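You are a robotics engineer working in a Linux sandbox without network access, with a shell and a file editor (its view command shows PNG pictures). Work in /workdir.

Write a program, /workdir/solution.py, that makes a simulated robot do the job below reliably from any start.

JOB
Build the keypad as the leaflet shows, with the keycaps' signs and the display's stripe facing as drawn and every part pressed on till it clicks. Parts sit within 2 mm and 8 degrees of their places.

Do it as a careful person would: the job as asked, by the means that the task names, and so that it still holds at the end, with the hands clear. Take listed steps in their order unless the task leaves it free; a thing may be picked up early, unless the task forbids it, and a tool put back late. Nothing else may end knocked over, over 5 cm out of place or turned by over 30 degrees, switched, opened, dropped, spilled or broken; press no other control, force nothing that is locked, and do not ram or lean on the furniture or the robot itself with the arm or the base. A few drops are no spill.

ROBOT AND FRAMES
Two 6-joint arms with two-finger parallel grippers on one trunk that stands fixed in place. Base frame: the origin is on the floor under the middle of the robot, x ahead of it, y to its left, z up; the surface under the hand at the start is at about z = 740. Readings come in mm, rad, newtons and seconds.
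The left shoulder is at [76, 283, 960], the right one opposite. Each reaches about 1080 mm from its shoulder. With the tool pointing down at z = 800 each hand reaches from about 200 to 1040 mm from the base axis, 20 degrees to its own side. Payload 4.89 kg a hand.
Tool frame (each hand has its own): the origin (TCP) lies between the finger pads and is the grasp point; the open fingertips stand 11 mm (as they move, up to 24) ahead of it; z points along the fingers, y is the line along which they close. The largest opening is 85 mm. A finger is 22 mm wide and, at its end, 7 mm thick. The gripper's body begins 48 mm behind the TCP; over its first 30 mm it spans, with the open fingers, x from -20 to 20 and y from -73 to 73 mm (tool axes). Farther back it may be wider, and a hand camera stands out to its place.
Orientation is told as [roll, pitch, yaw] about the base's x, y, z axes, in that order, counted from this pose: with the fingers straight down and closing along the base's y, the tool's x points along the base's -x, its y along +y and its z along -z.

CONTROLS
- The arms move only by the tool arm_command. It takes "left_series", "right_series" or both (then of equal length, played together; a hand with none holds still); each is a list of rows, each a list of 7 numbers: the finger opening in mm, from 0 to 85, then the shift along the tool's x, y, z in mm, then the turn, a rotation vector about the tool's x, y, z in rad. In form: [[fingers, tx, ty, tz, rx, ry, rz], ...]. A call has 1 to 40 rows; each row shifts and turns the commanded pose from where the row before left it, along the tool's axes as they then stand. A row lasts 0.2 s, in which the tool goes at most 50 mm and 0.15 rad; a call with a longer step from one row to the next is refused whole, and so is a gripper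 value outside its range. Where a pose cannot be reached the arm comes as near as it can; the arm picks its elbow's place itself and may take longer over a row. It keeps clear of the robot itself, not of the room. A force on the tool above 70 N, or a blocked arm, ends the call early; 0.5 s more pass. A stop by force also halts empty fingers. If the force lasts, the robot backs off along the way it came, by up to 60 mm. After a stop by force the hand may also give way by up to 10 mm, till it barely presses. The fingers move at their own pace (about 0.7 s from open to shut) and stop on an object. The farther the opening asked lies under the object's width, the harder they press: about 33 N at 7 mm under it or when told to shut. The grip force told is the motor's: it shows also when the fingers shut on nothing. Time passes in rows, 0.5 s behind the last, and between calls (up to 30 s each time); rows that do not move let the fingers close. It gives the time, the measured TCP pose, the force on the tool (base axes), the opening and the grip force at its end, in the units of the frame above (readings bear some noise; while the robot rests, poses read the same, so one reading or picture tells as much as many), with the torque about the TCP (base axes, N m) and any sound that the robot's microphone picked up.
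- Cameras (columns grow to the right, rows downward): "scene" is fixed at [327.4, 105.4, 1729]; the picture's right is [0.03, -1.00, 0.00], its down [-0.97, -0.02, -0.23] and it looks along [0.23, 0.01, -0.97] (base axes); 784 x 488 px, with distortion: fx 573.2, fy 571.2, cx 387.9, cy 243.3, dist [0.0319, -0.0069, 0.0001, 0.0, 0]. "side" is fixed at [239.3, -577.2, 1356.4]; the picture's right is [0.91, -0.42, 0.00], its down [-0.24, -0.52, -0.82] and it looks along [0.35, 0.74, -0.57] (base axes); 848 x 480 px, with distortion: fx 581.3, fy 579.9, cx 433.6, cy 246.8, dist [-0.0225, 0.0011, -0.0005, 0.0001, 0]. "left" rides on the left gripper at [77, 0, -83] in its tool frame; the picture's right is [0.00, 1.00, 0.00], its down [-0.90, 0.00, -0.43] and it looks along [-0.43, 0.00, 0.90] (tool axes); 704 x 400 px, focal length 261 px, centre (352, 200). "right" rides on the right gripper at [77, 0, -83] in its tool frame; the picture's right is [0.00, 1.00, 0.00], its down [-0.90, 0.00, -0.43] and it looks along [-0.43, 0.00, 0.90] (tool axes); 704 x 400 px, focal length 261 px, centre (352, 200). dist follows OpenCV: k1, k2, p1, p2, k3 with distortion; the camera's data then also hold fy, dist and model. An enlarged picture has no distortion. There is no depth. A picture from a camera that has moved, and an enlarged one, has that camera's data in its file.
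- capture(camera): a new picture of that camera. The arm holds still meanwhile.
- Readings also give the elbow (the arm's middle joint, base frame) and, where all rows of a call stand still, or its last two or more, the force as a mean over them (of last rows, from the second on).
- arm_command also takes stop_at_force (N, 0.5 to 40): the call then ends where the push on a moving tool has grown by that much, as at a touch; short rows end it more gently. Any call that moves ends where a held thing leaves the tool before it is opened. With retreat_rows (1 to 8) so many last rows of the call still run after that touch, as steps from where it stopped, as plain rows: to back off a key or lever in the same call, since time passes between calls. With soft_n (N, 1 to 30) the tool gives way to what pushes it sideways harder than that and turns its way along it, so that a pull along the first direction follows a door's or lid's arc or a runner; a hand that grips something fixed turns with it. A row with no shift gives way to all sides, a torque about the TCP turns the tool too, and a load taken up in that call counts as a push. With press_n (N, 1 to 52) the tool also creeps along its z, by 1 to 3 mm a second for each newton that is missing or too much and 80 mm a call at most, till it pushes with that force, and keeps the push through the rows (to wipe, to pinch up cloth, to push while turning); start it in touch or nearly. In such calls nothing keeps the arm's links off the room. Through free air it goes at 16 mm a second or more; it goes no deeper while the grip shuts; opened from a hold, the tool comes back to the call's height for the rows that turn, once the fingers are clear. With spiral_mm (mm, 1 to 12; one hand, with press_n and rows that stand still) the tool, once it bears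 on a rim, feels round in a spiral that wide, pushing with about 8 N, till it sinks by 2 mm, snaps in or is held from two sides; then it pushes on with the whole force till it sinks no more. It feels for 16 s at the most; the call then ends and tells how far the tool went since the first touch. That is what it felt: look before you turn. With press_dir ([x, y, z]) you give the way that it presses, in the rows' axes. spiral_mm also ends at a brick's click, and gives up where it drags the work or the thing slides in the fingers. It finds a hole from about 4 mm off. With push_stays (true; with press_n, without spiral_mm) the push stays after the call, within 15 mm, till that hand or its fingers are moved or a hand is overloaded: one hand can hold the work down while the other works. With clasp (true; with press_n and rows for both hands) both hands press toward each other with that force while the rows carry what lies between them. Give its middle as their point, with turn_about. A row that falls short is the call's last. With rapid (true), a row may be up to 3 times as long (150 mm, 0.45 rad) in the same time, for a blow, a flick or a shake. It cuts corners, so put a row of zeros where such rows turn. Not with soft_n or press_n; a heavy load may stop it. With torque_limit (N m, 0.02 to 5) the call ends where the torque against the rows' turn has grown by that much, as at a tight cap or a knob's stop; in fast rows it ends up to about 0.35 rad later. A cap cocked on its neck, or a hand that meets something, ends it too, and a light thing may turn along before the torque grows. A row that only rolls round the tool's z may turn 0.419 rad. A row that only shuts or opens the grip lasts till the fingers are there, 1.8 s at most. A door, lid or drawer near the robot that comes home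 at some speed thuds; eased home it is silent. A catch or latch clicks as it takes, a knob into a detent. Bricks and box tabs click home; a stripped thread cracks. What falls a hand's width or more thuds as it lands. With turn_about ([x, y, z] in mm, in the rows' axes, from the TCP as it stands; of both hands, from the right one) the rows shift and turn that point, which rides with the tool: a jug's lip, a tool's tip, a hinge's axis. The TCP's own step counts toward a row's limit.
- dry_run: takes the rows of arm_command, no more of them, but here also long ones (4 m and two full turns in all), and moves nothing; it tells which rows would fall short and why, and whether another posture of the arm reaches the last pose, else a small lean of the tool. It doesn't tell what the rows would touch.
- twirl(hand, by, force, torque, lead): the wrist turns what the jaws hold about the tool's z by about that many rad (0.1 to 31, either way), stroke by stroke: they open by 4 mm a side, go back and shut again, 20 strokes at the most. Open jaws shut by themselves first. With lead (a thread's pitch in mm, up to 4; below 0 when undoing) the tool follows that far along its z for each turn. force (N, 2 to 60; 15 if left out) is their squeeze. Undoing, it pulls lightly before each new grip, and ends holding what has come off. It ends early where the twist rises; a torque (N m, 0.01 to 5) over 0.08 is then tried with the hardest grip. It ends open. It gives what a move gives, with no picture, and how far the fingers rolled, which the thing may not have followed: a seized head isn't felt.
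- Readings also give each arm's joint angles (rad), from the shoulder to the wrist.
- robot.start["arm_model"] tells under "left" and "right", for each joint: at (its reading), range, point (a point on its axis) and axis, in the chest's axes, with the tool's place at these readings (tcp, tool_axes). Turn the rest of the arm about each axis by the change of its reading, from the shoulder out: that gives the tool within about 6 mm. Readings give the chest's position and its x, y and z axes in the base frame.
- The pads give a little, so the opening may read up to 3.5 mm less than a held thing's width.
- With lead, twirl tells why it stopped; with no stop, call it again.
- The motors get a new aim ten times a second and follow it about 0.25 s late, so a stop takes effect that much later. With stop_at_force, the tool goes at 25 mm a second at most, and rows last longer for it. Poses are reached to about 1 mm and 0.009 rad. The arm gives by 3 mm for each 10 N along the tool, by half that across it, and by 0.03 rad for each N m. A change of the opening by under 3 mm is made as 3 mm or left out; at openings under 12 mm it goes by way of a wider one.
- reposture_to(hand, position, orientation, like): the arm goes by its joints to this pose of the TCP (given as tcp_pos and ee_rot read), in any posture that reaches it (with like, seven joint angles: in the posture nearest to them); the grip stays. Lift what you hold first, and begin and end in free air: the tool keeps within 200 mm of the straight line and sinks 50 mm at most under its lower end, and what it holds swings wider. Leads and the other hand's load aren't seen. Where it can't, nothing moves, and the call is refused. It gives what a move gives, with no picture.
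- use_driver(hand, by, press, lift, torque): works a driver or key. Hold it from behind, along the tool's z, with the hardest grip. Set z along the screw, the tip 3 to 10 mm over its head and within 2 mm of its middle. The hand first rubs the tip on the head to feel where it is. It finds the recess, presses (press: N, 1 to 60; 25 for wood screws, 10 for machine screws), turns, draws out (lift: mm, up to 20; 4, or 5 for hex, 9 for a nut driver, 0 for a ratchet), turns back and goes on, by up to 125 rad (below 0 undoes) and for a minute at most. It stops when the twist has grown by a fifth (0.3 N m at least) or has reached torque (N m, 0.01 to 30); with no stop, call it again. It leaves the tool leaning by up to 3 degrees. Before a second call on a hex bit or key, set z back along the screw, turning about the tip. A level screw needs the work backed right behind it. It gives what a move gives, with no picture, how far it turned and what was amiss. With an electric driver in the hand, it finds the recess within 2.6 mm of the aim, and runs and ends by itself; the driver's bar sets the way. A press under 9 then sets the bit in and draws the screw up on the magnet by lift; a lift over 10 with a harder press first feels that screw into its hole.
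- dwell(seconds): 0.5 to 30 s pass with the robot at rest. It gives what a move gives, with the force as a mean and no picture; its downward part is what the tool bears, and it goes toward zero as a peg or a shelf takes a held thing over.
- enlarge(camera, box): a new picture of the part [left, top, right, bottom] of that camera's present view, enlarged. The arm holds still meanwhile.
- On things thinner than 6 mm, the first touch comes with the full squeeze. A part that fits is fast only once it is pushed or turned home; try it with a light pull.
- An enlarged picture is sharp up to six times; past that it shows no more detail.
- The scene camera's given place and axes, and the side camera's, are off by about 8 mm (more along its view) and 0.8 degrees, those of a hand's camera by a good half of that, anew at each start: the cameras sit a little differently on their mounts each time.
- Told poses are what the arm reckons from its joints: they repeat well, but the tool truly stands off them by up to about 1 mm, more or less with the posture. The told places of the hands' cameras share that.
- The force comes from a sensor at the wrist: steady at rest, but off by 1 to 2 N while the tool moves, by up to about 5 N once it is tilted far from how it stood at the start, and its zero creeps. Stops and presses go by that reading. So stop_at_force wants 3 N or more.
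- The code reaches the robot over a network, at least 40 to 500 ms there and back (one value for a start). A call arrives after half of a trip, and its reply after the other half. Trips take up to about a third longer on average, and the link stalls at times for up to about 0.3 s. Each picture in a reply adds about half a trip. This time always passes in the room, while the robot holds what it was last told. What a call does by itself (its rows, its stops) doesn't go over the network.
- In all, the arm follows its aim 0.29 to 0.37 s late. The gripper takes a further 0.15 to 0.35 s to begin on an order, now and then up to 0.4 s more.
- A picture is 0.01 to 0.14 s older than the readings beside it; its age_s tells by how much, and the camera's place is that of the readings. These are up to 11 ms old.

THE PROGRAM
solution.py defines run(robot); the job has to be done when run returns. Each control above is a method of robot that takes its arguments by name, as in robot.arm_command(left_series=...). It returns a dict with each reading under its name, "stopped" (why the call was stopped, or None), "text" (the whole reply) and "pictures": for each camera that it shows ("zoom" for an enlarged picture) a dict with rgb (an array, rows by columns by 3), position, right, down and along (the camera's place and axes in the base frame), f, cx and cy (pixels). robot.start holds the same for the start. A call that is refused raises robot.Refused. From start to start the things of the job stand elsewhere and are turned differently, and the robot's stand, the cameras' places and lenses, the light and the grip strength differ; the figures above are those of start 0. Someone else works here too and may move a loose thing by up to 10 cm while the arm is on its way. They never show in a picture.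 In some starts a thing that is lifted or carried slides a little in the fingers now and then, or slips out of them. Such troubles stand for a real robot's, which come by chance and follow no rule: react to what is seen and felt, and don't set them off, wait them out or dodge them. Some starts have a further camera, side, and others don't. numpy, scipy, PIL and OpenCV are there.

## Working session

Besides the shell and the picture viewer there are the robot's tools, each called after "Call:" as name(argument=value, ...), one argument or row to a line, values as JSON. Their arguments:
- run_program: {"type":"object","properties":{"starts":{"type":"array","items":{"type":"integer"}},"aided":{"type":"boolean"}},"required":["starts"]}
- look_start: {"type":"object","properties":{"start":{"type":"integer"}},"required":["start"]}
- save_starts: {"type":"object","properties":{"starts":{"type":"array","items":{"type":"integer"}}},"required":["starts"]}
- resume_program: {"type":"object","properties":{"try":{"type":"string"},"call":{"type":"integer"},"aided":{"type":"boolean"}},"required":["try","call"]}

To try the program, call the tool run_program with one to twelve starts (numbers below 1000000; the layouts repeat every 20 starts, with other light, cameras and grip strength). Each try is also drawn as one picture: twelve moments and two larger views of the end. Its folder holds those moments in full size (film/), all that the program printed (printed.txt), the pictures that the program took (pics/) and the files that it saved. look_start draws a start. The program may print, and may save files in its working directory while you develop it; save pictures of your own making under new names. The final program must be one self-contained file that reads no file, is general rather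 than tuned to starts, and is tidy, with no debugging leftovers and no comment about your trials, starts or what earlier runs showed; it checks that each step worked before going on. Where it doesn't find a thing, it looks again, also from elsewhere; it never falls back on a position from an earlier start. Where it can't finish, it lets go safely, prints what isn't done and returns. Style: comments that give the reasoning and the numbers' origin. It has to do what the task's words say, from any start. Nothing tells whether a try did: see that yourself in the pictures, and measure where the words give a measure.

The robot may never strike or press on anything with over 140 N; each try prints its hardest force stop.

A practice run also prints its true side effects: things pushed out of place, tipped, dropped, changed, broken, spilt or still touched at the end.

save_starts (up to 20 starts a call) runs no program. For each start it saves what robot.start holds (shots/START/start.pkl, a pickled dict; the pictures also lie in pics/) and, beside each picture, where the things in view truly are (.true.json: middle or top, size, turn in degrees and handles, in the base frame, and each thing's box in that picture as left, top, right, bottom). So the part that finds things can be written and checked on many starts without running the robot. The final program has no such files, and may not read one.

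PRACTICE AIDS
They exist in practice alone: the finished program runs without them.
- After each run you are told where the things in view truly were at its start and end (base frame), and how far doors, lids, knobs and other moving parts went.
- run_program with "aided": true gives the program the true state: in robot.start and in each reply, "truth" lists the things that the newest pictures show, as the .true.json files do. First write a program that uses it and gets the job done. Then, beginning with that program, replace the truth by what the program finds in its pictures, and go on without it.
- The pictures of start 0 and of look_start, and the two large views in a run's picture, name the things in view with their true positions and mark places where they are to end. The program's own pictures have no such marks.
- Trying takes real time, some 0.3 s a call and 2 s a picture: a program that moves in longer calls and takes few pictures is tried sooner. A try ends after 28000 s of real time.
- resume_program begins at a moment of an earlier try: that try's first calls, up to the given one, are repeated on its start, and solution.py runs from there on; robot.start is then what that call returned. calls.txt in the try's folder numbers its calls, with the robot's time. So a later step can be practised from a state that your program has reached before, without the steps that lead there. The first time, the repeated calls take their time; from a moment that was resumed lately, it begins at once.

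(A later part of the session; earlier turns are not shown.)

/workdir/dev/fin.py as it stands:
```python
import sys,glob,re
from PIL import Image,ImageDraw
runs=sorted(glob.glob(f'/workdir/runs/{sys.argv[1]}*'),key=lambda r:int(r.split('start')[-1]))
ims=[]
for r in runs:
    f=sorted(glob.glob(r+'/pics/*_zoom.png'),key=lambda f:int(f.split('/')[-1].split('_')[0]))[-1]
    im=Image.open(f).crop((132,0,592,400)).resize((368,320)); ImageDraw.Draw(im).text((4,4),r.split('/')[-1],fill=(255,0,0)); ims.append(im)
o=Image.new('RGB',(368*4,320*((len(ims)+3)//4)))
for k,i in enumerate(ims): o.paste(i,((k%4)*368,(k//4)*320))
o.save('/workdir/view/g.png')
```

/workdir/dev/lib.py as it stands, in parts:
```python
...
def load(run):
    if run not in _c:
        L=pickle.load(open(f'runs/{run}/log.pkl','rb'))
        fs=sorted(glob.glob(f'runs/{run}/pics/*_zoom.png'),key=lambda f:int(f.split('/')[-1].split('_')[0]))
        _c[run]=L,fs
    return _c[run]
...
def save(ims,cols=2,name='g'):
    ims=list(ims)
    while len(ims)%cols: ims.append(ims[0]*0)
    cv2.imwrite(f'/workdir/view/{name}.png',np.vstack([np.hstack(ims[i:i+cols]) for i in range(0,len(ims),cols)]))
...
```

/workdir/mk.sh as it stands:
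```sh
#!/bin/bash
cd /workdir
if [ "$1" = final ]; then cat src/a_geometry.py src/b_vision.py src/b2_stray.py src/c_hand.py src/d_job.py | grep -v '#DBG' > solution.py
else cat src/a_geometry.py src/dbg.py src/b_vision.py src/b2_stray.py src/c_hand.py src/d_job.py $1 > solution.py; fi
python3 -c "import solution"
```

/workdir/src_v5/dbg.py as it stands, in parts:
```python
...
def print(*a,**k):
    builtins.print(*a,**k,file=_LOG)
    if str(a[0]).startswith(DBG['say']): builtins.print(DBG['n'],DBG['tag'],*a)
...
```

Call:
run_program(
  starts=[100,101,102,103,104,105,106,107,108,109],
)

```text
start 100: the program ran to its end; ended at 865 s after 614 calls; force stops 0; side effects: none; picture: runs/028_start100/film.png
truly, at the start (base frame, mm): keypad case middle [516.0, -12.0, 756.0], turned 179.0 degrees; key switch middle [546.0, 353.0, 748.0], turned 155.0 degrees; key switch middle [575.0, 97.0, 748.0], turned -66.0 degrees; key switch middle [509.0, 254.0, 748.0], turned 119.0 degrees; key switch middle [733.0, 48.0, 748.0], turned -95.0 degrees; key switch middle [645.0, 86.0, 748.0], turned 75.0 degrees; key switch middle [479.0, 77.0, 748.0], turned -161.0 degrees; key switch middle [719.0, -49.0, 748.0], turned 6.0 degrees; key switch middle [525.0, 181.0, 748.0], turned 65.0 degrees; red keycap middle [722.0, -108.0, 745.0], turned -48.0 degrees; yellow keycap middle [769.0, -149.0, 745.0], turned 36.0 degrees; white keycap middle [719.0, 199.0, 745.0], turned -30.0 degrees; purple keycap middle [690.0, 91.0, 745.0], turned -5.0 degrees; blue keycap middle [672.0, -116.0, 745.0], turned -5.0 degrees; orange keycap middle [603.0, -141.0, 745.0], turned 50.0 degrees; green keycap middle [566.0, -211.0, 745.0], turned -14.0 degrees
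truly, at the end (base frame, mm): keypad case middle [514.0, -15.0, 756.0], turned 178.0 degrees; key switch middle [474.0, 22.0, 763.0], turned 179.0 degrees; key switch middle [473.0, -6.0, 763.0], turned -92.0 degrees; key switch middle [501.0, 22.0, 763.0], turned 88.0 degrees; key switch middle [527.0, -7.0, 763.0], turned -91.0 degrees; key switch middle [555.0, 20.0, 763.0], turned 88.0 degrees; key switch middle [500.0, -6.0, 763.0], turned -93.0 degrees; key switch middle [554.0, -8.0, 763.0], turned 0.0 degrees; key switch middle [528.0, 21.0, 763.0], turned 88.0 degrees; red keycap middle [554.0, -8.0, 771.0], turned -91.0 degrees; yellow keycap middle [527.0, -7.0, 771.0], turned 179.0 degrees; white keycap middle [500.0, -6.0, 771.0], turned -2.0 degrees; purple keycap middle [473.0, -6.0, 771.0], turned -2.0 degrees; blue keycap middle [555.0, 20.0, 771.0], turned 178.0 degrees; orange keycap middle [528.0, 21.0, 771.0], turned 179.0 degrees; green keycap middle [501.0, 22.0, 771.0], turned 179.0 degrees
A part has slipped out of the right hand; it will be looked for.
A part has slipped out of the right hand; it will be looked for.
A part has slipped out of the right hand; it will be looked for.
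The keypad is built.

start 101: the program ran to its end; ended at 737 s after 496 calls; force stops 0; side effects: none; picture: runs/028_start101/film.png
truly, at the start (base frame, mm): keypad case middle [543.0, 113.0, 756.0], turned -88.0 degrees; key switch middle [596.0, 391.0, 748.0], turned -116.0 degrees; key switch middle [436.0, 10.0, 748.0], turned -151.0 degrees; key switch middle [451.0, 248.0, 748.0], turned 124.0 degrees; key switch middle [634.0, 5.0, 748.0], turned 78.0 degrees; key switch middle [393.0, 185.0, 748.0], turned -141.0 degrees; key switch middle [594.0, 219.0, 748.0], turned 56.0 degrees; key switch middle [544.0, -60.0, 748.0], turned 162.0 degrees; key switch middle [649.0, -77.0, 748.0], turned 20.0 degrees; red keycap middle [661.0, -129.0, 745.0], turned -121.0 degrees; yellow keycap middle [740.0, -116.0, 745.0], turned -31.0 degrees; white keycap middle [676.0, 282.0, 745.0], turned -15.0 degrees; purple keycap middle [687.0, 98.0, 745.0], turned 126.0 degrees; blue keycap middle [375.0, -65.0, 745.0], turned 125.0 degrees; orange keycap middle [336.0, 56.0, 745.0], turned 133.0 degrees; green keycap middle [569.0, 2.0, 745.0], turned 176.0 degrees
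truly, at the end (base frame, mm): keypad case middle [540.0, 114.0, 756.0], turned -90.0 degrees; key switch middle [504.0, 74.0, 763.0], turned 180.0 degrees; key switch middle [532.0, 128.0, 763.0], turned -90.0 degrees; key switch middle [504.0, 128.0, 763.0], turned 1.0 degrees; key switch middle [532.0, 155.0, 763.0], turned -179.0 degrees; key switch middle [504.0, 101.0, 763.0], turned 180.0 degrees; key switch middle [504.0, 155.0, 763.0], turned 0.0 degrees; key switch middle [532.0, 101.0, 763.0], turned -91.0 degrees; key switch middle [532.0, 74.0, 763.0], turned 90.0 degrees; red keycap middle [532.0, 155.0, 771.0], turned -90.0 degrees; yellow keycap middle [532.0, 128.0, 771.0], turned -90.0 degrees; white keycap middle [532.0, 101.0, 771.0], turned -90.0 degrees; purple keycap middle [532.0, 74.0, 771.0], turned 90.0 degrees; blue keycap middle [504.0, 155.0, 771.0], turned -90.0 degrees; orange keycap middle [504.0, 128.0, 771.0], turned -90.0 degrees; green keycap middle [504.0, 101.0, 771.0], turned -90.0 degrees
The keypad is built.

start 102: the program ran to its end; ended at 714 s after 505 calls; force stops 0; side effects: none; picture: runs/028_start102/film.png
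truly, at the start (base frame, mm): keypad case middle [539.0, 189.0, 756.0], turned -74.0 degrees; key switch middle [724.0, 5.0, 748.0], turned -13.0 degrees; key switch middle [599.0, 41.0, 748.0], turned -10.0 degrees; key switch middle [748.0, 138.0, 748.0], turned 118.0 degrees; key switch middle [524.0, -68.0, 748.0], turned -50.0 degrees; key switch middle [783.0, -147.0, 748.0], turned -72.0 degrees; key switch middle [645.0, -163.0, 748.0], turned 86.0 degrees; key switch middle [761.0, 47.0, 748.0], turned 128.0 degrees; key switch middle [720.0, 190.0, 748.0], turned 167.0 degrees; red keycap middle [653.0, -129.0, 745.0], turned -82.0 degrees; yellow keycap middle [654.0, -321.0, 745.0], turned 104.0 degrees; white keycap middle [637.0, -269.0, 745.0], turned -93.0 degrees; purple keycap middle [680.0, -82.0, 745.0], turned -69.0 degrees; blue keycap middle [563.0, -45.0, 745.0], turned 31.0 degrees; orange keycap middle [852.0, -185.0, 745.0], turned 170.0 degrees; green keycap middle [787.0, -60.0, 745.0], turned -104.0 degrees
truly, at the end (base frame, mm): keypad case middle [537.0, 183.0, 756.0], turned -75.0 degrees; key switch middle [533.0, 168.0, 763.0], turned 105.0 degrees; key switch middle [518.0, 220.0, 763.0], turned 105.0 degrees; key switch middle [513.0, 135.0, 763.0], turned 17.0 degrees; key switch middle [526.0, 194.0, 763.0], turned 16.0 degrees; key switch middle [499.0, 187.0, 763.0], turned 16.0 degrees; key switch middle [491.0, 213.0, 763.0], turned 105.0 degrees; key switch middle [540.0, 142.0, 763.0], turned -164.0 degrees; key switch middle [506.0, 161.0, 763.0], turned 105.0 degrees; red keycap middle [518.0, 220.0, 771.0], turned 16.0 degrees; yellow keycap middle [526.0, 194.0, 771.0], turned -75.0 degrees; white keycap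 middle [533.0, 168.0, 771.0], turned 16.0 degrees; purple keycap middle [540.0, 142.0, 771.0], turned 106.0 degrees; blue keycap middle [491.0, 213.0, 771.0], turned -75.0 degrees; orange keycap middle [499.0, 187.0, 771.0], turned -74.0 degrees; green keycap middle [506.0, 161.0, 771.0], turned -74.0 degrees
The keypad is built.

start 103: the program ran to its end; ended at 760 s after 586 calls; force stops 0; side effects: none; picture: runs/028_start103/film.png
truly, at the start (base frame, mm): keypad case middle [596.0, -99.0, 756.0], turned 70.0 degrees; key switch middle [679.0, 121.0, 748.0], turned 179.0 degrees; key switch middle [635.0, 132.0, 748.0], turned 111.0 degrees; key switch middle [749.0, 76.0, 748.0], turned 83.0 degrees; key switch middle [661.0, 169.0, 748.0], turned 88.0 degrees; key switch middle [674.0, 244.0, 748.0], turned -39.0 degrees; key switch middle [525.0, 23.0, 748.0], turned -94.0 degrees; key switch middle [482.0, 46.0, 748.0], turned -99.0 degrees; key switch middle [545.0, 193.0, 748.0], turned -85.0 degrees; red keycap middle [723.0, -123.0, 745.0], turned 168.0 degrees; yellow keycap middle [453.0, -142.0, 745.0], turned -95.0 degrees; white keycap middle [601.0, -332.0, 745.0], turned -33.0 degrees; purple keycap middle [783.0, -190.0, 745.0], turned -93.0 degrees; blue keycap middle [512.0, 112.0, 745.0], turned 129.0 degrees; orange keycap middle [523.0, -261.0, 745.0], turned 3.0 degrees; green keycap middle [393.0, -97.0, 745.0], turned -141.0 degrees
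truly, at the end (base frame, mm): keypad case middle [518.0, -162.0, 756.0], turned 70.0 degrees; key switch middle [539.0, -127.0, 763.0], turned 70.0 degrees; key switch middle [530.0, -152.0, 763.0], turned -21.0 degrees; key switch middle [537.0, -212.0, 763.0], turned -21.0 degrees; key switch middle [556.0, -162.0, 763.0], turned -21.0 degrees; key switch middle [565.0, -136.0, 763.0], turned -112.0 degrees; key switch middle [511.0, -203.0, 763.0], turned -21.0 degrees; key switch middle [520.0, -177.0, 763.0], turned -111.0 degrees; key switch middle [547.0, -187.0, 763.0], turned 160.0 degrees; red keycap middle [511.0, -203.0, 771.0], turned 159.0 degrees; yellow keycap middle [520.0, -177.0, 771.0], turned 70.0 degrees; white keycap middle [530.0, -152.0, 771.0], turned 69.0 degrees; purple keycap middle [539.0, -127.0, 771.0], turned -111.0 degrees; blue keycap middle [537.0, -212.0, 771.0], turned 70.0 degrees; orange keycap middle [547.0, -187.0, 771.0], turned 69.0 degrees; green keycap middle [556.0, -162.0, 771.0], turned 70.0 degrees
The keypad is built.

start 104: the program ran to its end; ended at 679 s after 504 calls; force stops 0; side effects: none; picture: runs/028_start104/film.png
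truly, at the start (base frame, mm): keypad case middle [534.0, 0.0, 756.0], turned -83.0 degrees; key switch middle [629.0, 146.0, 748.0], turned -105.0 degrees; key switch middle [406.0, 178.0, 748.0], turned 170.0 degrees; key switch middle [664.0, 231.0, 748.0], turned 91.0 degrees; key switch middle [388.0, -25.0, 748.0], turned -153.0 degrees; key switch middle [625.0, 341.0, 748.0], turned 117.0 degrees; key switch middle [653.0, 11.0, 748.0], turned -6.0 degrees; key switch middle [403.0, 97.0, 748.0], turned 162.0 degrees; key switch middle [661.0, 94.0, 748.0], turned -18.0 degrees; red keycap middle [659.0, -68.0, 745.0], turned 157.0 degrees; yellow keycap middle [564.0, -239.0, 745.0], turned 154.0 degrees; white keycap middle [520.0, -198.0, 745.0], turned -39.0 degrees; purple keycap middle [600.0, -138.0, 745.0], turned -91.0 degrees; blue keycap middle [455.0, -115.0, 745.0], turned -58.0 degrees; orange keycap middle [549.0, -321.0, 745.0], turned -93.0 degrees; green keycap middle [607.0, -299.0, 745.0], turned -52.0 degrees
truly, at the end (base frame, mm): keypad case middle [527.0, 3.0, 756.0], turned -83.0 degrees; key switch middle [486.0, 39.0, 763.0], turned -172.0 degrees; key switch middle [489.0, 12.0, 763.0], turned 96.0 degrees; key switch middle [493.0, -15.0, 763.0], turned 7.0 degrees; key switch middle [517.0, 15.0, 763.0], turned -83.0 degrees; key switch middle [496.0, -42.0, 763.0], turned 8.0 degrees; key switch middle [514.0, 42.0, 763.0], turned 97.0 degrees; key switch middle [524.0, -38.0, 763.0], turned 97.0 degrees; key switch middle [520.0, -12.0, 763.0], turned -83.0 degrees; red keycap middle [514.0, 42.0, 771.0], turned -82.0 degrees; yellow keycap middle [517.0, 15.0, 771.0], turned -82.0 degrees; white keycap middle [520.0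, -12.0, 771.0], turned 7.0 degrees; purple keycap middle [524.0, -38.0, 771.0], turned -82.0 degrees; blue keycap middle [486.0, 39.0, 771.0], turned -82.0 degrees; orange keycap middle [489.0, 12.0, 771.0], turned -82.0 degrees; green keycap middle [493.0, -15.0, 771.0], turned -83.0 degrees
The keypad is built.

start 105: the program ran to its end; ended at 896 s after 697 calls; force stops 0; side effects: none; picture: runs/028_start105/film.png
truly, at the start (base frame, mm): keypad case middle [551.0, 5.0, 756.0], turned -173.0 degrees; key switch middle [474.0, -103.0, 748.0], turned -65.0 degrees; key switch middle [629.0, 105.0, 748.0], turned 13.0 degrees; key switch middle [473.0, 289.0, 748.0], turned -128.0 degrees; key switch middle [653.0, -168.0, 748.0], turned 87.0 degrees; key switch middle [652.0, 141.0, 748.0], turned 92.0 degrees; key switch middle [384.0, 145.0, 748.0], turned 17.0 degrees; key switch middle [631.0, -99.0, 748.0], turned 47.0 degrees; key switch middle [531.0, 234.0, 748.0], turned -17.0 degrees; red keycap middle [703.0, -139.0, 745.0], turned -55.0 degrees; yellow keycap middle [505.0, -293.0, 745.0], turned -166.0 degrees; white keycap middle [678.0, -81.0, 745.0], turned -9.0 degrees; purple keycap middle [448.0, -260.0, 745.0], turned -142.0 degrees; blue keycap middle [511.0, -237.0, 745.0], turned -58.0 degrees; orange keycap middle [693.0, 187.0, 745.0], turned 23.0 degrees; green keycap middle [572.0, -432.0, 745.0], turned -90.0 degrees
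truly, at the end (base frame, mm): keypad case middle [550.0, 5.0, 756.0], turned -173.0 degrees; key switch middle [563.0, 15.0, 763.0], turned -84.0 degrees; key switch middle [509.0, 9.0, 763.0], turned 7.0 degrees; key switch middle [506.0, 36.0, 763.0], turned -83.0 degrees; key switch middle [536.0, 12.0, 763.0], turned 96.0 degrees; key switch middle [586.0, 46.0, 763.0], turned 97.0 degrees; key switch middle [560.0, 43.0, 763.0], turned 7.0 degrees; key switch middle [590.0, 18.0, 763.0], turned 7.0 degrees; key switch middle [533.0, 40.0, 763.0], turned 6.0 degrees; red keycap middle [590.0, 18.0, 771.0], turned -82.0 degrees; yellow keycap middle [563.0, 15.0, 771.0], turned -173.0 degrees; white keycap middle [536.0, 12.0, 771.0], turned -83.0 degrees; purple keycap middle [509.0, 9.0, 771.0], turned -173.0 degrees; blue keycap middle [586.0, 46.0, 771.0], turned -173.0 degrees; orange keycap middle [560.0, 43.0, 771.0], turned -173.0 degrees; green keycap middle [533.0, 40.0, 771.0], turned -172.0 degrees
A part has slipped out of the right hand; it will be looked for.
A part has slipped out of the left hand; it will be looked for.
A part has slipped out of the right hand; it will be looked for.
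A part has slipped out of the right hand; it will be looked for.
A part has slipped out of the left hand; it will be looked for.
The keypad is built.

start 106: the program ran to its end; ended at 665 s after 501 calls; force stops 0; side effects: none; picture: runs/028_start106/film.png
truly, at the start (base frame, mm): keypad case middle [531.0, -76.0, 756.0], turned -64.0 degrees; key switch middle [728.0, -245.0, 748.0], turned -175.0 degrees; key switch middle [633.0, 218.0, 748.0], turned -76.0 degrees; key switch middle [698.0, 8.0, 748.0], turned 127.0 degrees; key switch middle [527.0, 247.0, 748.0], turned -153.0 degrees; key switch middle [799.0, 52.0, 748.0], turned -94.0 degrees; key switch middle [522.0, 73.0, 748.0], turned 98.0 degrees; key switch middle [780.0, 91.0, 748.0], turned -180.0 degrees; key switch middle [642.0, 46.0, 748.0], turned 154.0 degrees; red keycap middle [479.0, -186.0, 745.0], turned 94.0 degrees; yellow keycap middle [674.0, -220.0, 745.0], turned 82.0 degrees; white keycap middle [601.0, -268.0, 745.0], turned -138.0 degrees; purple keycap middle [690.0, -44.0, 745.0], turned -91.0 degrees; blue keycap middle [751.0, -204.0, 745.0], turned 29.0 degrees; orange keycap middle [657.0, -9.0, 745.0], turned 87.0 degrees; green keycap middle [768.0, -130.0, 745.0], turned -106.0 degrees
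truly, at the end (base frame, mm): keypad case middle [520.0, -79.0, 756.0], turned -64.0 degrees; key switch middle [519.0, -95.0, 763.0], turned 116.0 degrees; key switch middle [494.0, -107.0, 763.0], turned -154.0 degrees; key switch middle [507.0, -71.0, 763.0], turned -154.0 degrees; key switch middle [506.0, -131.0, 763.0], turned 117.0 degrees; key switch middle [531.0, -119.0, 763.0], turned -154.0 degrees; key switch middle [470.0, -59.0, 763.0], turned 26.0 degrees; key switch middle [482.0, -83.0, 763.0], turned 116.0 degrees; key switch middle [495.0, -46.0, 763.0], turned -154.0 degrees; red keycap middle [495.0, -46.0, 771.0], turned -154.0 degrees; yellow keycap middle [507.0, -71.0, 771.0], turned -65.0 degrees; white keycap middle [519.0, -95.0, 771.0], turned 115.0 degrees; purple keycap middle [531.0, -119.0, 771.0], turned 116.0 degrees; blue keycap middle [470.0, -59.0, 771.0], turned -65.0 degrees; orange keycap middle [482.0, -83.0, 771.0], turned -64.0 degrees; green keycap middle [494.0, -107.0, 771.0], turned -65.0 degrees
The keypad is built.

start 107: the program ran to its end; ended at 781 s after 588 calls; force stops 1, the hardest at 70 N; side effects: none; picture: runs/028_start107/film.png
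truly, at the start (base frame, mm): keypad case middle [336.0, 172.0, 756.0], turned 168.0 degrees; key switch middle [594.0, 66.0, 748.0], turned -161.0 degrees; key switch middle [660.0, 325.0, 748.0], turned 34.0 degrees; key switch middle [644.0, 187.0, 748.0], turned -104.0 degrees; key switch middle [586.0, 185.0, 748.0], turned 132.0 degrees; key switch middle [599.0, 126.0, 748.0], turned 141.0 degrees; key switch middle [547.0, 271.0, 748.0], turned -121.0 degrees; key switch middle [678.0, 111.0, 748.0], turned 122.0 degrees; key switch middle [518.0, -176.0, 748.0], turned -86.0 degrees; red keycap middle [531.0, -301.0, 745.0], turned 14.0 degrees; yellow keycap middle [545.0, -74.0, 745.0], turned 75.0 degrees; white keycap middle [556.0, -139.0, 745.0], turned 67.0 degrees; purple keycap middle [639.0, -19.0, 745.0], turned 76.0 degrees; blue keycap middle [694.0, -71.0, 745.0], turned 58.0 degrees; orange keycap middle [627.0, -56.0, 745.0], turned 102.0 degrees; green keycap middle [706.0, -293.0, 745.0], turned 122.0 degrees
truly, at the end (base frame, mm): keypad case middle [334.0, 172.0, 756.0], turned 169.0 degrees; key switch middle [381.0, 200.0, 763.0], turned 169.0 degrees; key switch middle [302.0, 215.0, 763.0], turned -12.0 degrees; key switch middle [355.0, 205.0, 763.0], turned -102.0 degrees; key switch middle [323.0, 183.0, 763.0], turned 169.0 degrees; key switch middle [296.0, 188.0, 763.0], turned 169.0 degrees; key switch middle [349.0, 177.0, 763.0], turned -102.0 degrees; key switch middle [328.0, 210.0, 763.0], turned 169.0 degrees; key switch middle [376.0, 172.0, 763.0], turned -101.0 degrees; red keycap middle [376.0, 172.0, 771.0], turned -11.0 degrees; yellow keycap middle [349.0, 177.0, 771.0], turned 168.0 degrees; white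 keycap middle [323.0, 183.0, 771.0], turned 79.0 degrees; purple keycap middle [296.0, 188.0, 771.0], turned -11.0 degrees; blue keycap middle [381.0, 200.0, 771.0], turned 168.0 degrees; orange keycap middle [355.0, 205.0, 771.0], turned 169.0 degrees; green keycap middle [328.0, 210.0, 771.0], turned 169.0 degrees
The keypad is built.

start 108: the program ran to its end; ended at 1103 s after 681 calls; force stops 0; side effects: none; picture: runs/028_start108/film.png
truly, at the start (base frame, mm): keypad case middle [710.0, -92.0, 756.0], turned 164.0 degrees; key switch middle [660.0, 77.0, 748.0], turned -75.0 degrees; key switch middle [756.0, 157.0, 748.0], turned 22.0 degrees; key switch middle [592.0, 29.0, 748.0], turned -86.0 degrees; key switch middle [616.0, -199.0, 748.0], turned 105.0 degrees; key switch middle [694.0, 38.0, 748.0], turned -100.0 degrees; key switch middle [615.0, 71.0, 748.0], turned 110.0 degrees; key switch middle [746.0, 63.0, 748.0], turned 150.0 degrees; key switch middle [733.0, 100.0, 748.0], turned -93.0 degrees; red keycap middle [727.0, -305.0, 745.0], turned -175.0 degrees; yellow keycap middle [698.0, -238.0, 745.0], turned -147.0 degrees; white keycap middle [659.0, -193.0, 745.0], turned 29.0 degrees; purple keycap middle [615.0, -241.0, 745.0], turned 177.0 degrees; blue keycap middle [552.0, -67.0, 745.0], turned -53.0 degrees; orange keycap middle [547.0, -111.0, 745.0], turned -16.0 degrees; green keycap middle [466.0, -296.0, 745.0], turned 15.0 degrees
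truly, at the end (base frame, mm): keypad case middle [698.0, -85.0, 756.0], turned 164.0 degrees; key switch middle [747.0, -62.0, 763.0], turned -106.0 degrees; key switch middle [669.0, -40.0, 763.0], turned -15.0 degrees; key switch middle [661.0, -67.0, 763.0], turned -106.0 degrees; key switch middle [713.0, -81.0, 763.0], turned 164.0 degrees; key switch middle [739.0, -88.0, 763.0], turned -105.0 degrees; key switch middle [721.0, -54.0, 763.0], turned 73.0 degrees; key switch middle [687.0, -74.0, 763.0], turned 164.0 degrees; key switch middle [695.0, -47.0, 763.0], turned -106.0 degrees; red keycap middle [739.0, -88.0, 771.0], turned 164.0 degrees; yellow keycap middle [713.0, -81.0, 771.0], turned 164.0 degrees; white keycap middle [687.0, -74.0, 771.0], turned -16.0 degrees; purple keycap middle [661.0, -67.0, 771.0], turned 164.0 degrees; blue keycap middle [747.0, -62.0, 771.0], turned 163.0 degrees; orange keycap middle [721.0, -54.0, 771.0], turned 164.0 degrees; green keycap middle [695.0, -47.0, 771.0], turned 164.0 degrees
A part has slipped out of the right hand; it will be looked for.
A part has slipped out of the right hand; it will be looked for.
The keypad is built.

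start 109: the program ran to its end; ended at 738 s after 525 calls; force stops 0; side effects: none; picture: runs/028_start109/film.png
truly, at the start (base frame, mm): keypad case middle [465.0, 39.0, 756.0], turned -46.0 degrees; key switch middle [437.0, 242.0, 748.0], turned 141.0 degrees; key switch middle [645.0, 160.0, 748.0], turned -53.0 degrees; key switch middle [534.0, 380.0, 748.0], turned 35.0 degrees; key switch middle [657.0, 120.0, 748.0], turned -51.0 degrees; key switch middle [643.0, 3.0, 748.0], turned -88.0 degrees; key switch middle [732.0, 313.0, 748.0], turned 12.0 degrees; key switch middle [490.0, 236.0, 748.0], turned -96.0 degrees; key switch middle [703.0, 108.0, 748.0], turned -136.0 degrees; red keycap middle [647.0, 40.0, 745.0], turned 101.0 degrees; yellow keycap middle [611.0, -112.0, 745.0], turned 168.0 degrees; white keycap middle [581.0, 55.0, 745.0], turned 45.0 degrees; purple keycap middle [563.0, -267.0, 745.0], turned 67.0 degrees; blue keycap middle [667.0, -45.0, 745.0], turned 59.0 degrees; orange keycap middle [691.0, 290.0, 745.0], turned 10.0 degrees; green keycap middle [743.0, -12.0, 745.0], turned 116.0 degrees
truly, at the end (base frame, mm): keypad case middle [460.0, 35.0, 756.0], turned -46.0 degrees; key switch middle [464.0, 20.0, 763.0], turned 134.0 degrees; key switch middle [407.0, 39.0, 763.0], turned -47.0 degrees; key switch middle [444.0, 0.0, 763.0], turned -46.0 degrees; key switch middle [483.0, 0.0, 763.0], turned -46.0 degrees; key switch middle [427.0, 59.0, 763.0], turned -47.0 degrees; key switch middle [462.0, -19.0, 763.0], turned -45.0 degrees; key switch middle [445.0, 39.0, 763.0], turned -137.0 degrees; key switch middle [425.0, 20.0, 763.0], turned -136.0 degrees; red keycap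 middle [427.0, 59.0, 771.0], turned 43.0 degrees; yellow keycap middle [445.0, 39.0, 771.0], turned -47.0 degrees; white keycap middle [464.0, 20.0, 771.0], turned -46.0 degrees; purple keycap middle [483.0, 0.0, 771.0], turned -46.0 degrees; blue keycap middle [407.0, 39.0, 771.0], turned -47.0 degrees; orange keycap middle [425.0, 20.0, 771.0], turned -46.0 degrees; green keycap middle [444.0, 0.0, 771.0], turned -47.0 degrees
The keypad is built.
```

```bash
cd /workdir && python3 dev/fin.py 028_ && cp solution.py final_028.py && ./mk.sh && grep -v -E "arm_command$|enlarge$" runs/028_start107/calls.txt | head
```

```text
(no output)
```

View /workdir/view/g.png

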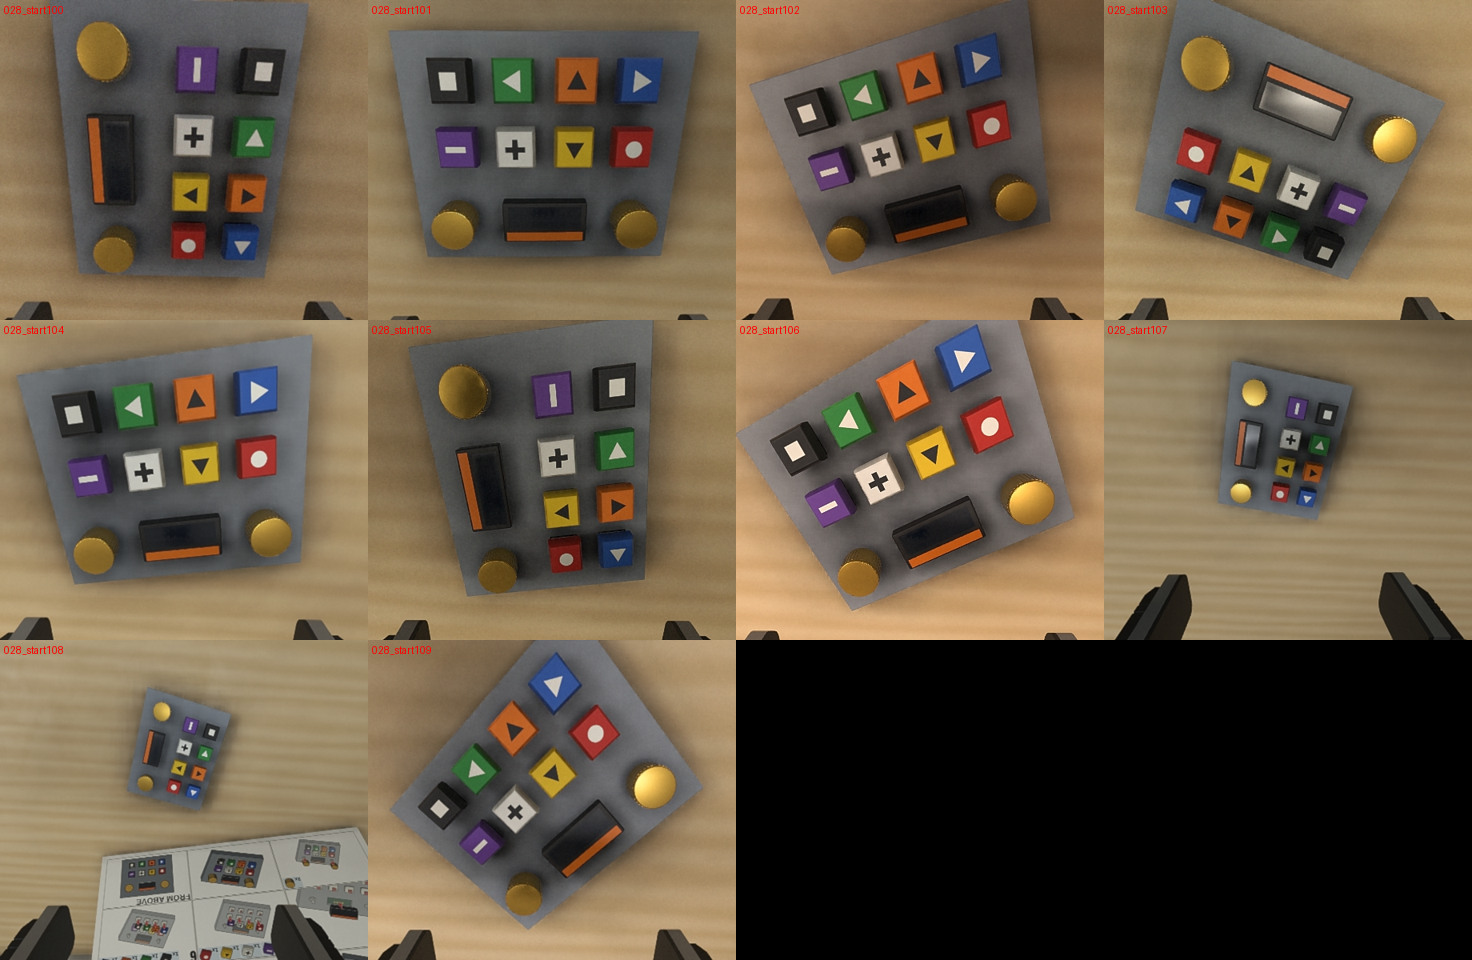

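Call:
run_program(
  starts=[107],
)

```text
start 107: the program ran to its end; ended at 622 s after 488 calls; force stops 0; side effects: none; picture: runs/029_start107/film.png
truly, at the start (base frame, mm): keypad case middle [336.0, 172.0, 756.0], turned 168.0 degrees; key switch middle [594.0, 66.0, 748.0], turned -161.0 degrees; key switch middle [660.0, 325.0, 748.0], turned 34.0 degrees; key switch middle [644.0, 187.0, 748.0], turned -104.0 degrees; key switch middle [586.0, 185.0, 748.0], turned 132.0 degrees; key switch middle [599.0, 126.0, 748.0], turned 141.0 degrees; key switch middle [547.0, 271.0, 748.0], turned -121.0 degrees; key switch middle [678.0, 111.0, 748.0], turned 122.0 degrees; key switch middle [518.0, -176.0, 748.0], turned -86.0 degrees; red keycap middle [531.0, -301.0, 745.0], turned 14.0 degrees; yellow keycap middle [545.0, -74.0, 745.0], turned 75.0 degrees; white keycap middle [556.0, -139.0, 745.0], turned 67.0 degrees; purple keycap middle [639.0, -19.0, 745.0], turned 76.0 degrees; blue keycap middle [694.0, -71.0, 745.0], turned 58.0 degrees; orange keycap middle [627.0, -56.0, 745.0], turned 102.0 degrees; green keycap middle [706.0, -293.0, 745.0], turned 122.0 degrees
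truly, at the end (base frame, mm): keypad case middle [331.0, 173.0, 756.0], turned 168.0 degrees; key switch middle [378.0, 199.0, 763.0], turned 168.0 degrees; key switch middle [299.0, 216.0, 763.0], turned -12.0 degrees; key switch middle [351.0, 205.0, 763.0], turned -102.0 degrees; key switch middle [319.0, 183.0, 763.0], turned 168.0 degrees; key switch middle [293.0, 189.0, 763.0], turned 168.0 degrees; key switch middle [346.0, 178.0, 763.0], turned -102.0 degrees; key switch middle [325.0, 211.0, 763.0], turned 168.0 degrees; key switch middle [372.0, 172.0, 763.0], turned -102.0 degrees; red keycap middle [372.0, 172.0, 771.0], turned -12.0 degrees; yellow keycap middle [346.0, 178.0, 771.0], turned 168.0 degrees; white keycap middle [319.0, 183.0, 771.0], turned 78.0 degrees; purple keycap middle [293.0, 189.0, 771.0], turned -11.0 degrees; blue keycap middle [378.0, 199.0, 771.0], turned 168.0 degrees; orange keycap middle [351.0, 205.0, 771.0], turned 168.0 degrees; green keycap middle [325.0, 211.0, 771.0], turned 169.0 degrees
486 right knob The keypad is built.
```

```bash
cd /workdir && cat > dev/seq.py <<'E'
import sys,json,glob,os
run=sys.argv[1]; a,b=map(int,sys.argv[2:4])
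L=[l.split() for l in open(f'/workdir/runs/{run}/calls.txt')]
pics=sorted(glob.glob(f'/workdir/runs/{run}/pics/*_zoom.json'),key=lambda f:int(f.split('/')[-1].split('_')[0]))
k=0;out='';t0=0
for l in L:
    n,t=int(l[0]),float(l[1])
    if l[3]=='enlarge':
        j=json.load(open(pics[k])); k+=1
        if a<=n<=b: out+=f" |{n}:{os.path.basename(pics[k-1])[:-10]} z{j['position'][2]:.0f} f{j['f']/261:.1f}|"+('\n' if j['f']/261<1.45 else '')
    elif a<=n<=b: out+=f' {t-t0:.1f}'
    t0=t
print(out+' END',n)
E
python3 dev/seq.py 028_start107 0 600
```

```text
 1.5 |2:002 z1163 f1.6| 1.9 |4:004 z1162 f1.6| 2.1 |6:007 z1163 f1.6| 2.0 |8:009 z1162 f1.6| 2.0 1.8 |11:013 z997 f1.7| 2.6 |13:015 z942 f1.5| 2.6 |15:018 z917 f1.5| 2.6 |17:020 z942 f1.5| 3.0 5.1 0.9 |21:026 z897 f1.4|
 2.4 3.6 |24:030 z995 f1.7| 2.7 |26:032 z940 f1.5| 2.6 |28:035 z915 f1.5| 2.6 |30:037 z940 f1.5| 3.0 5.5 1.0 |34:043 z896 f1.4|
 2.9 |36:045 z912 f2.2| 1.2 0.9 |39:049 z877 f5.0| 2.0 1.0 1.5 0.9 3.8 1.5 |46:058 z878 f5.0| |47:059 z879 f1.4|
 1.1 0.9 2.2 0.9 1.0 0.9 0.9 1.0 0.9 0.9 1.4 0.9 3.5 2.0 |62:077 z915 f2.2| 1.8 1.0 |65:080 z879 f5.0| 2.1 1.5 0.9 2.6 1.5 |71:088 z878 f5.0| |72:089 z878 f1.4|
 1.1 0.9 0.9 1.9 1.0 0.9 0.9 1.0 0.9 0.9 1.4 0.9 2.1 |86:105 z915 f2.2| 2.4 1.0 |89:109 z878 f5.0| 2.1 0.9 1.3 1.1 2.9 1.6 |96:117 z878 f5.0| |97:118 z878 f1.4|
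 1.0 1.0 0.9 1.9 0.9 0.9 1.0 0.9 0.9 1.8 0.9 2.3 |110:133 z915 f2.2| 2.0 1.0 |113:137 z879 f5.0| 2.0 1.4 0.9 3.3 1.6 |119:144 z878 f5.0| |120:145 z878 f1.4|
 1.0 1.0 0.9 1.8 1.0 0.9 0.9 1.4 0.9 2.3 |131:157 z914 f2.2| 1.6 1.0 |134:160 z879 f5.0| 2.1 0.9 1.0 1.3 0.9 2.8 1.5 |142:169 z879 f5.0| |143:170 z879 f1.4|
 1.1 0.9 0.9 2.0 0.9 0.9 1.0 0.9 0.9 1.6 0.9 1.9 |156:185 z916 f2.2| 1.4 1.0 |159:188 z879 f5.0| 2.0 1.0 1.5 1.0 3.1 1.5 |166:196 z878 f5.0| |167:197 z878 f1.4|
 1.0 1.9 0.9 0.9 1.0 0.9 0.9 1.2 0.9 2.6 |178:209 z916 f2.2| 2.6 0.9 |181:212 z879 f5.0| 2.0 1.4 0.9 3.7 1.6 |187:219 z878 f5.0| |188:220 z878 f1.4|
 1.0 1.8 1.0 0.9 0.9 1.0 1.5 0.9 2.4 |198:231 z915 f2.2| 2.0 1.0 |201:234 z879 f5.0| 2.1 1.3 0.9 3.9 1.5 |207:241 z879 f5.0| |208:242 z879 f1.4|
 1.1 0.9 0.9 1.6 2.2 0.9 1.6 0.9 2.1 |218:253 z915 f2.2| 3.9 0.9 |221:256 z879 f3.5| 2.1 1.5 1.0 3.3 1.6 |227:263 z879 f3.5| |228:264 z879 f1.4|
 1.0 1.9 1.0 0.9 0.9 1.0 0.9 0.9 1.4 0.9 2.3 2.0 |241:278 z914 f2.2| 1.4 0.9 |244:281 z878 f5.0| 2.0 1.4 0.9 4.7 1.2 |250:288 z888 f5.0| |251:289 z888 f1.4|
 1.0 0.9 1.0 2.0 0.9 0.9 1.0 0.9 0.9 1.0 1.3 0.9 3.0 |265:304 z913 f2.2| 3.1 1.7 |268:307 z878 f5.0| 2.0 1.0 0.9 1.3 1.0 3.3 1.1 |276:315 z888 f5.0| |277:316 z888 f1.4|
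 1.1 2.1 0.9 1.0 0.9 0.9 1.0 0.9 1.3 1.0 4.9 |289:329 z916 f2.2| 1.5 1.0 |292:332 z878 f5.0| 2.1 0.9 1.4 0.9 3.9 1.2 |299:340 z887 f5.0| |300:341 z887 f1.4|
 1.1 0.9 0.9 2.2 0.9 0.9 1.0 0.9 0.9 1.0 1.3 1.0 2.5 |314:356 z914 f2.2| 3.0 0.9 |317:359 z878 f5.0| 2.0 1.8 1.7 1.4 1.1 4.1 1.2 |325:368 z888 f5.0| |326:369 z888 f1.4|
 1.1 0.9 1.9 0.9 0.9 1.0 0.9 0.9 1.0 1.7 0.9 2.9 |339:382 z916 f2.2| 2.6 0.9 |342:385 z879 f5.0| 2.0 0.9 1.0 1.3 0.9 4.2 1.1 |350:394 z888 f5.0| |351:395 z888 f1.4|
 1.0 1.0 2.0 0.9 1.0 0.9 0.9 1.0 0.9 1.3 1.0 4.9 |364:409 z915 f2.2| 3.0 1.0 |367:412 z879 f5.0| 2.1 1.3 0.9 4.0 1.1 |373:418 z888 f5.0| |374:419 z888 f1.4|
 1.0 1.0 2.1 0.9 1.0 0.9 0.9 1.0 0.9 1.7 0.9 3.6 |387:433 z917 f2.2| 2.5 1.0 |390:436 z878 f5.0| 2.1 0.9 0.9 1.4 0.9 6.1 1.1 |398:444 z887 f5.0| |399:445 z887 f1.4|
 1.0 1.0 0.9 2.0 0.9 0.9 1.0 0.9 1.0 0.9 1.7 0.9 3.0 |413:460 z915 f2.2| 1.4 0.9 |416:463 z879 f5.0| 2.0 0.9 1.0 1.5 0.9 4.8 1.1 |424:471 z887 f5.0| |425:472 z888 f1.4|
 1.0 1.0 2.1 0.9 0.9 1.0 0.9 0.9 1.0 1.3 0.9 2.0 |438:486 z914 f2.2| 2.6 0.9 |441:489 z878 f5.0| 2.0 1.3 1.0 1.7 0.9 |447:495 z892 f5.0| |448:496 z892 f1.4|
 1.1 3.0 0.9 1.0 0.9 1.0 0.9 0.9 1.0 0.9 1.3 1.0 3.3 1.9 |463:512 z1037 f1.3|
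 1.5 |465:514 z1157 f1.3|
 2.1 2.6 1.0 0.9 0.9 1.0 0.9 1.0 2.0 |475:524 z915 f2.2| 1.7 1.0 |478:528 z879 f5.0| 2.0 1.0 1.5 1.0 3.5 0.9 |485:535 z894 f5.0| |486:536 z894 f1.4|
 1.1 2.8 1.0 0.9 0.9 1.0 0.9 1.4 0.9 1.9 |497:547 z1037 f1.3|
 2.1 |499:549 z936 f1.6| 1.6 |501:551 z1036 f1.3|
 2.8 |503:553 z1057 f1.6| 4.4 |505:556 z1058 f1.6| 3.1 |507:558 z909 f1.8| 3.8 |509:560 z909 f1.8| 3.8 |511:562 z909 f1.8| 6.2 |513:564 z909 f1.8| 8.3 |515:566 z1036 f1.3|
 2.3 3.1 0.9 1.0 0.9 0.9 1.0 0.9 0.9 1.0 0.9 0.9 1.0 1.5 |530:582 z1037 f1.3|
 1.5 |532:584 z1156 f1.3|
 2.8 |534:586 z1057 f1.6| 4.4 |536:588 z1057 f1.6| 3.5 |538:590 z909 f1.8| 3.9 |540:592 z909 f1.8| 3.9 |542:594 z909 f1.8| 6.1 |544:597 z910 f1.8| 9.0 |546:599 z1037 f1.3|
 2.4 2.7 0.9 1.0 0.9 0.9 0.9 1.0 0.9 1.0 0.9 0.9 1.6 |560:613 z1036 f1.3|
 2.8 |562:615 z1057 f1.6| 4.5 |564:617 z1056 f1.6| 3.4 |566:619 z909 f1.8| 3.9 |568:622 z909 f1.8| 3.9 |570:624 z909 f1.8| 6.0 |572:626 z909 f1.8| 8.9 |574:628 z1036 f1.3|
 2.4 2.7 0.9 1.0 0.9 0.9 1.0 0.9 0.9 1.0 0.9 0.9 2.3 1.0 END 588
```

```bash
cd /workdir && python3 - <<'E'
from PIL import Image
ids=['496','512','549','560','592','622']
ims=[Image.open(f'/workdir/runs/028_start107/pics/{i}_zoom.png') for i in ids]
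o=Image.new('RGB',(1408,1200))
for k,i in enumerate(ims): o.paste(i,((k%2)*704,(k//2)*400))
o.save('/workdir/view/g.png')
E
grep -E "EVENT" runs/029_start107/log.txt | sed 's/np.float64//g' | cut -c1-150; python3 dev/seq.py 028_start108 560 700
```

```text
EVENT top press 1.6
EVENT top pressed 0.4 0
EVENT final [(0.85), (1.0), (1.0), (0.9), (0.74), (1.0), (1.0), (1.0), (1.0), (0.79), (0.65)]
 |560:614 z888 f1.4|
 1.3 1.1 2.5 1.2 1.2 1.1 1.1 1.2 1.1 1.6 1.1 5.2 |573:628 z914 f2.2| 1.7 1.1 |576:631 z878 f5.0| 2.3 1.5 1.2 2.5 1.4 |582:637 z887 f5.0| |583:638 z887 f1.4|
 1.3 1.1 1.3 2.1 1.2 1.1 1.1 1.2 1.1 1.2 1.5 1.2 1.9 |597:652 z914 f2.2| 2.0 1.1 |600:655 z878 f5.0| 2.3 1.7 1.2 1.7 1.2 |606:662 z891 f5.0| |607:663 z891 f1.4|
 1.3 1.2 2.4 7.9 1.1 1.2 1.1 1.2 1.1 1.2 2.0 1.1 3.1 |621:677 z914 f2.2| 2.1 1.1 |624:680 z877 f5.0| 2.3 1.1 1.8 1.2 3.5 1.1 |631:687 z892 f5.0| |632:688 z892 f1.4|
 1.4 1.1 1.1 1.9 4.1 1.1 1.7 1.1 1.8 |642:699 z1036 f1.3|
 2.5 |644:701 z935 f1.6| 1.8 |646:703 z1035 f1.3|
 1.8 |648:705 z1155 f1.3|
 3.0 |650:707 z1056 f1.6| 4.7 |652:709 z1056 f1.6| 3.4 |654:711 z908 f1.8| 4.1 |656:713 z909 f1.8| 4.0 |658:715 z908 f1.8| 2.0 |660:717 z908 f1.8| 9.4 |662:719 z1035 f1.3|
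 1.9 |664:721 z1155 f1.3|
 2.7 3.3 1.2 1.1 1.2 1.1 1.2 1.2 1.1 1.2 1.1 1.1 1.2 1.1 1.2 1.1 3.0 END 681
```

View /workdir/view/g.png

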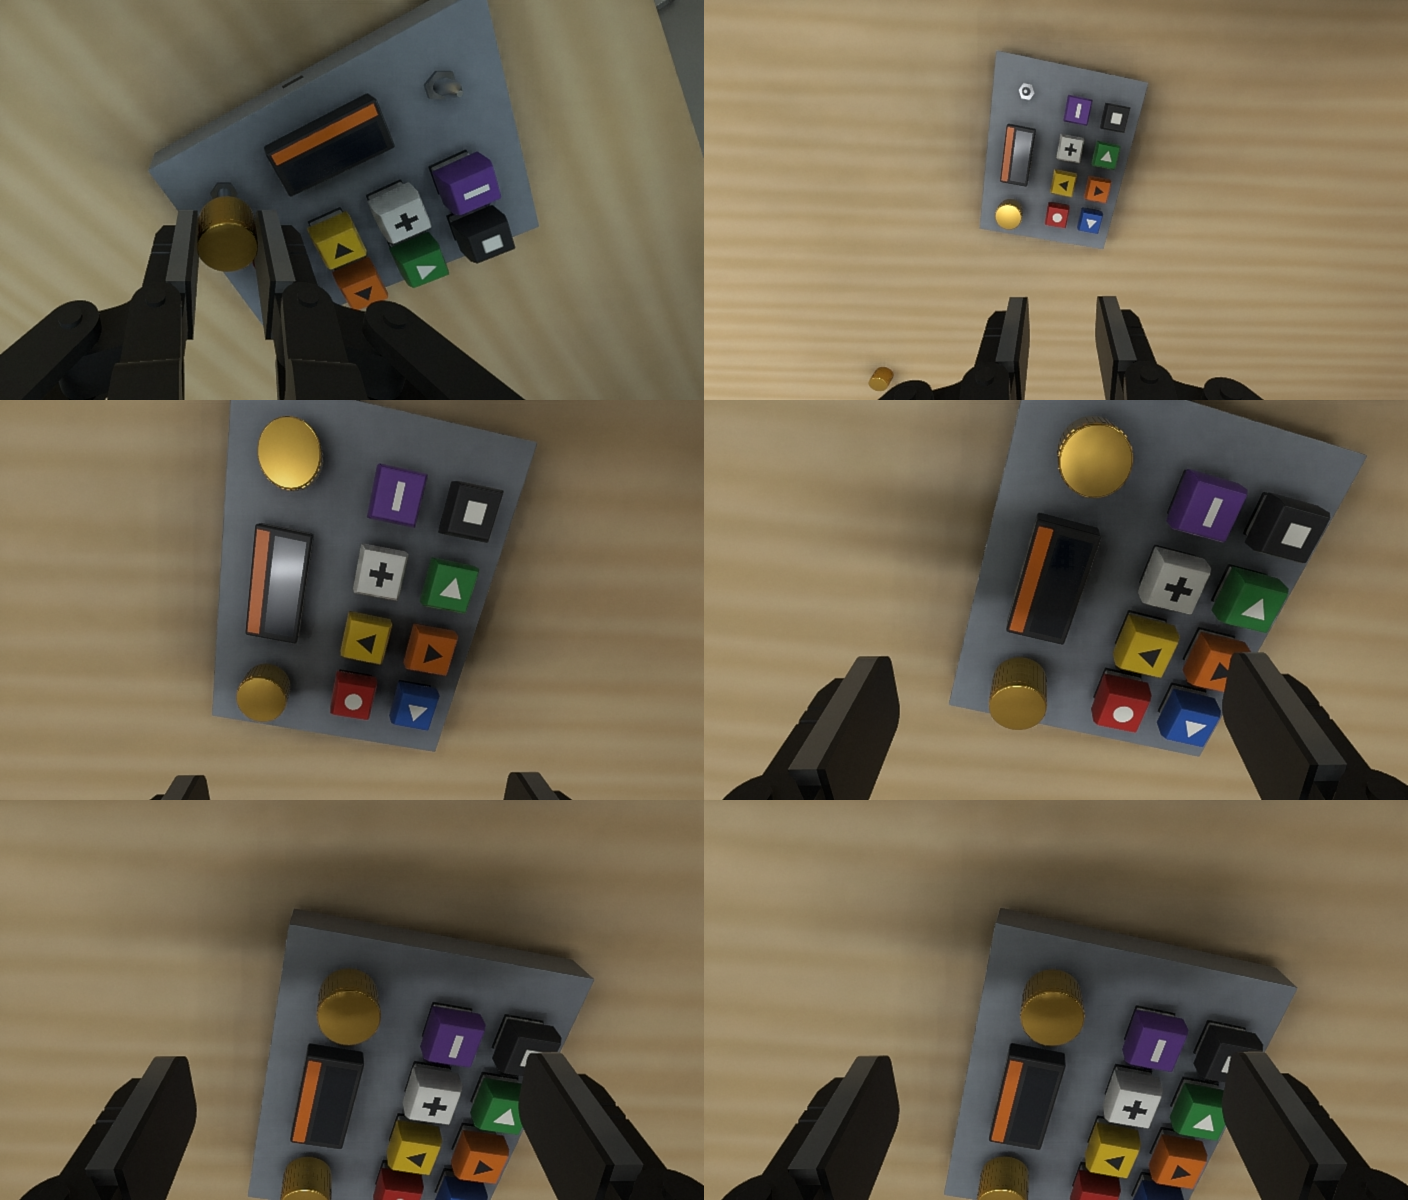

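```bash
cd /workdir && cat > solution.py <<'E'
def run(robot):
    print(robot.start["text"][:900])
E
```

```text
(no output)
```

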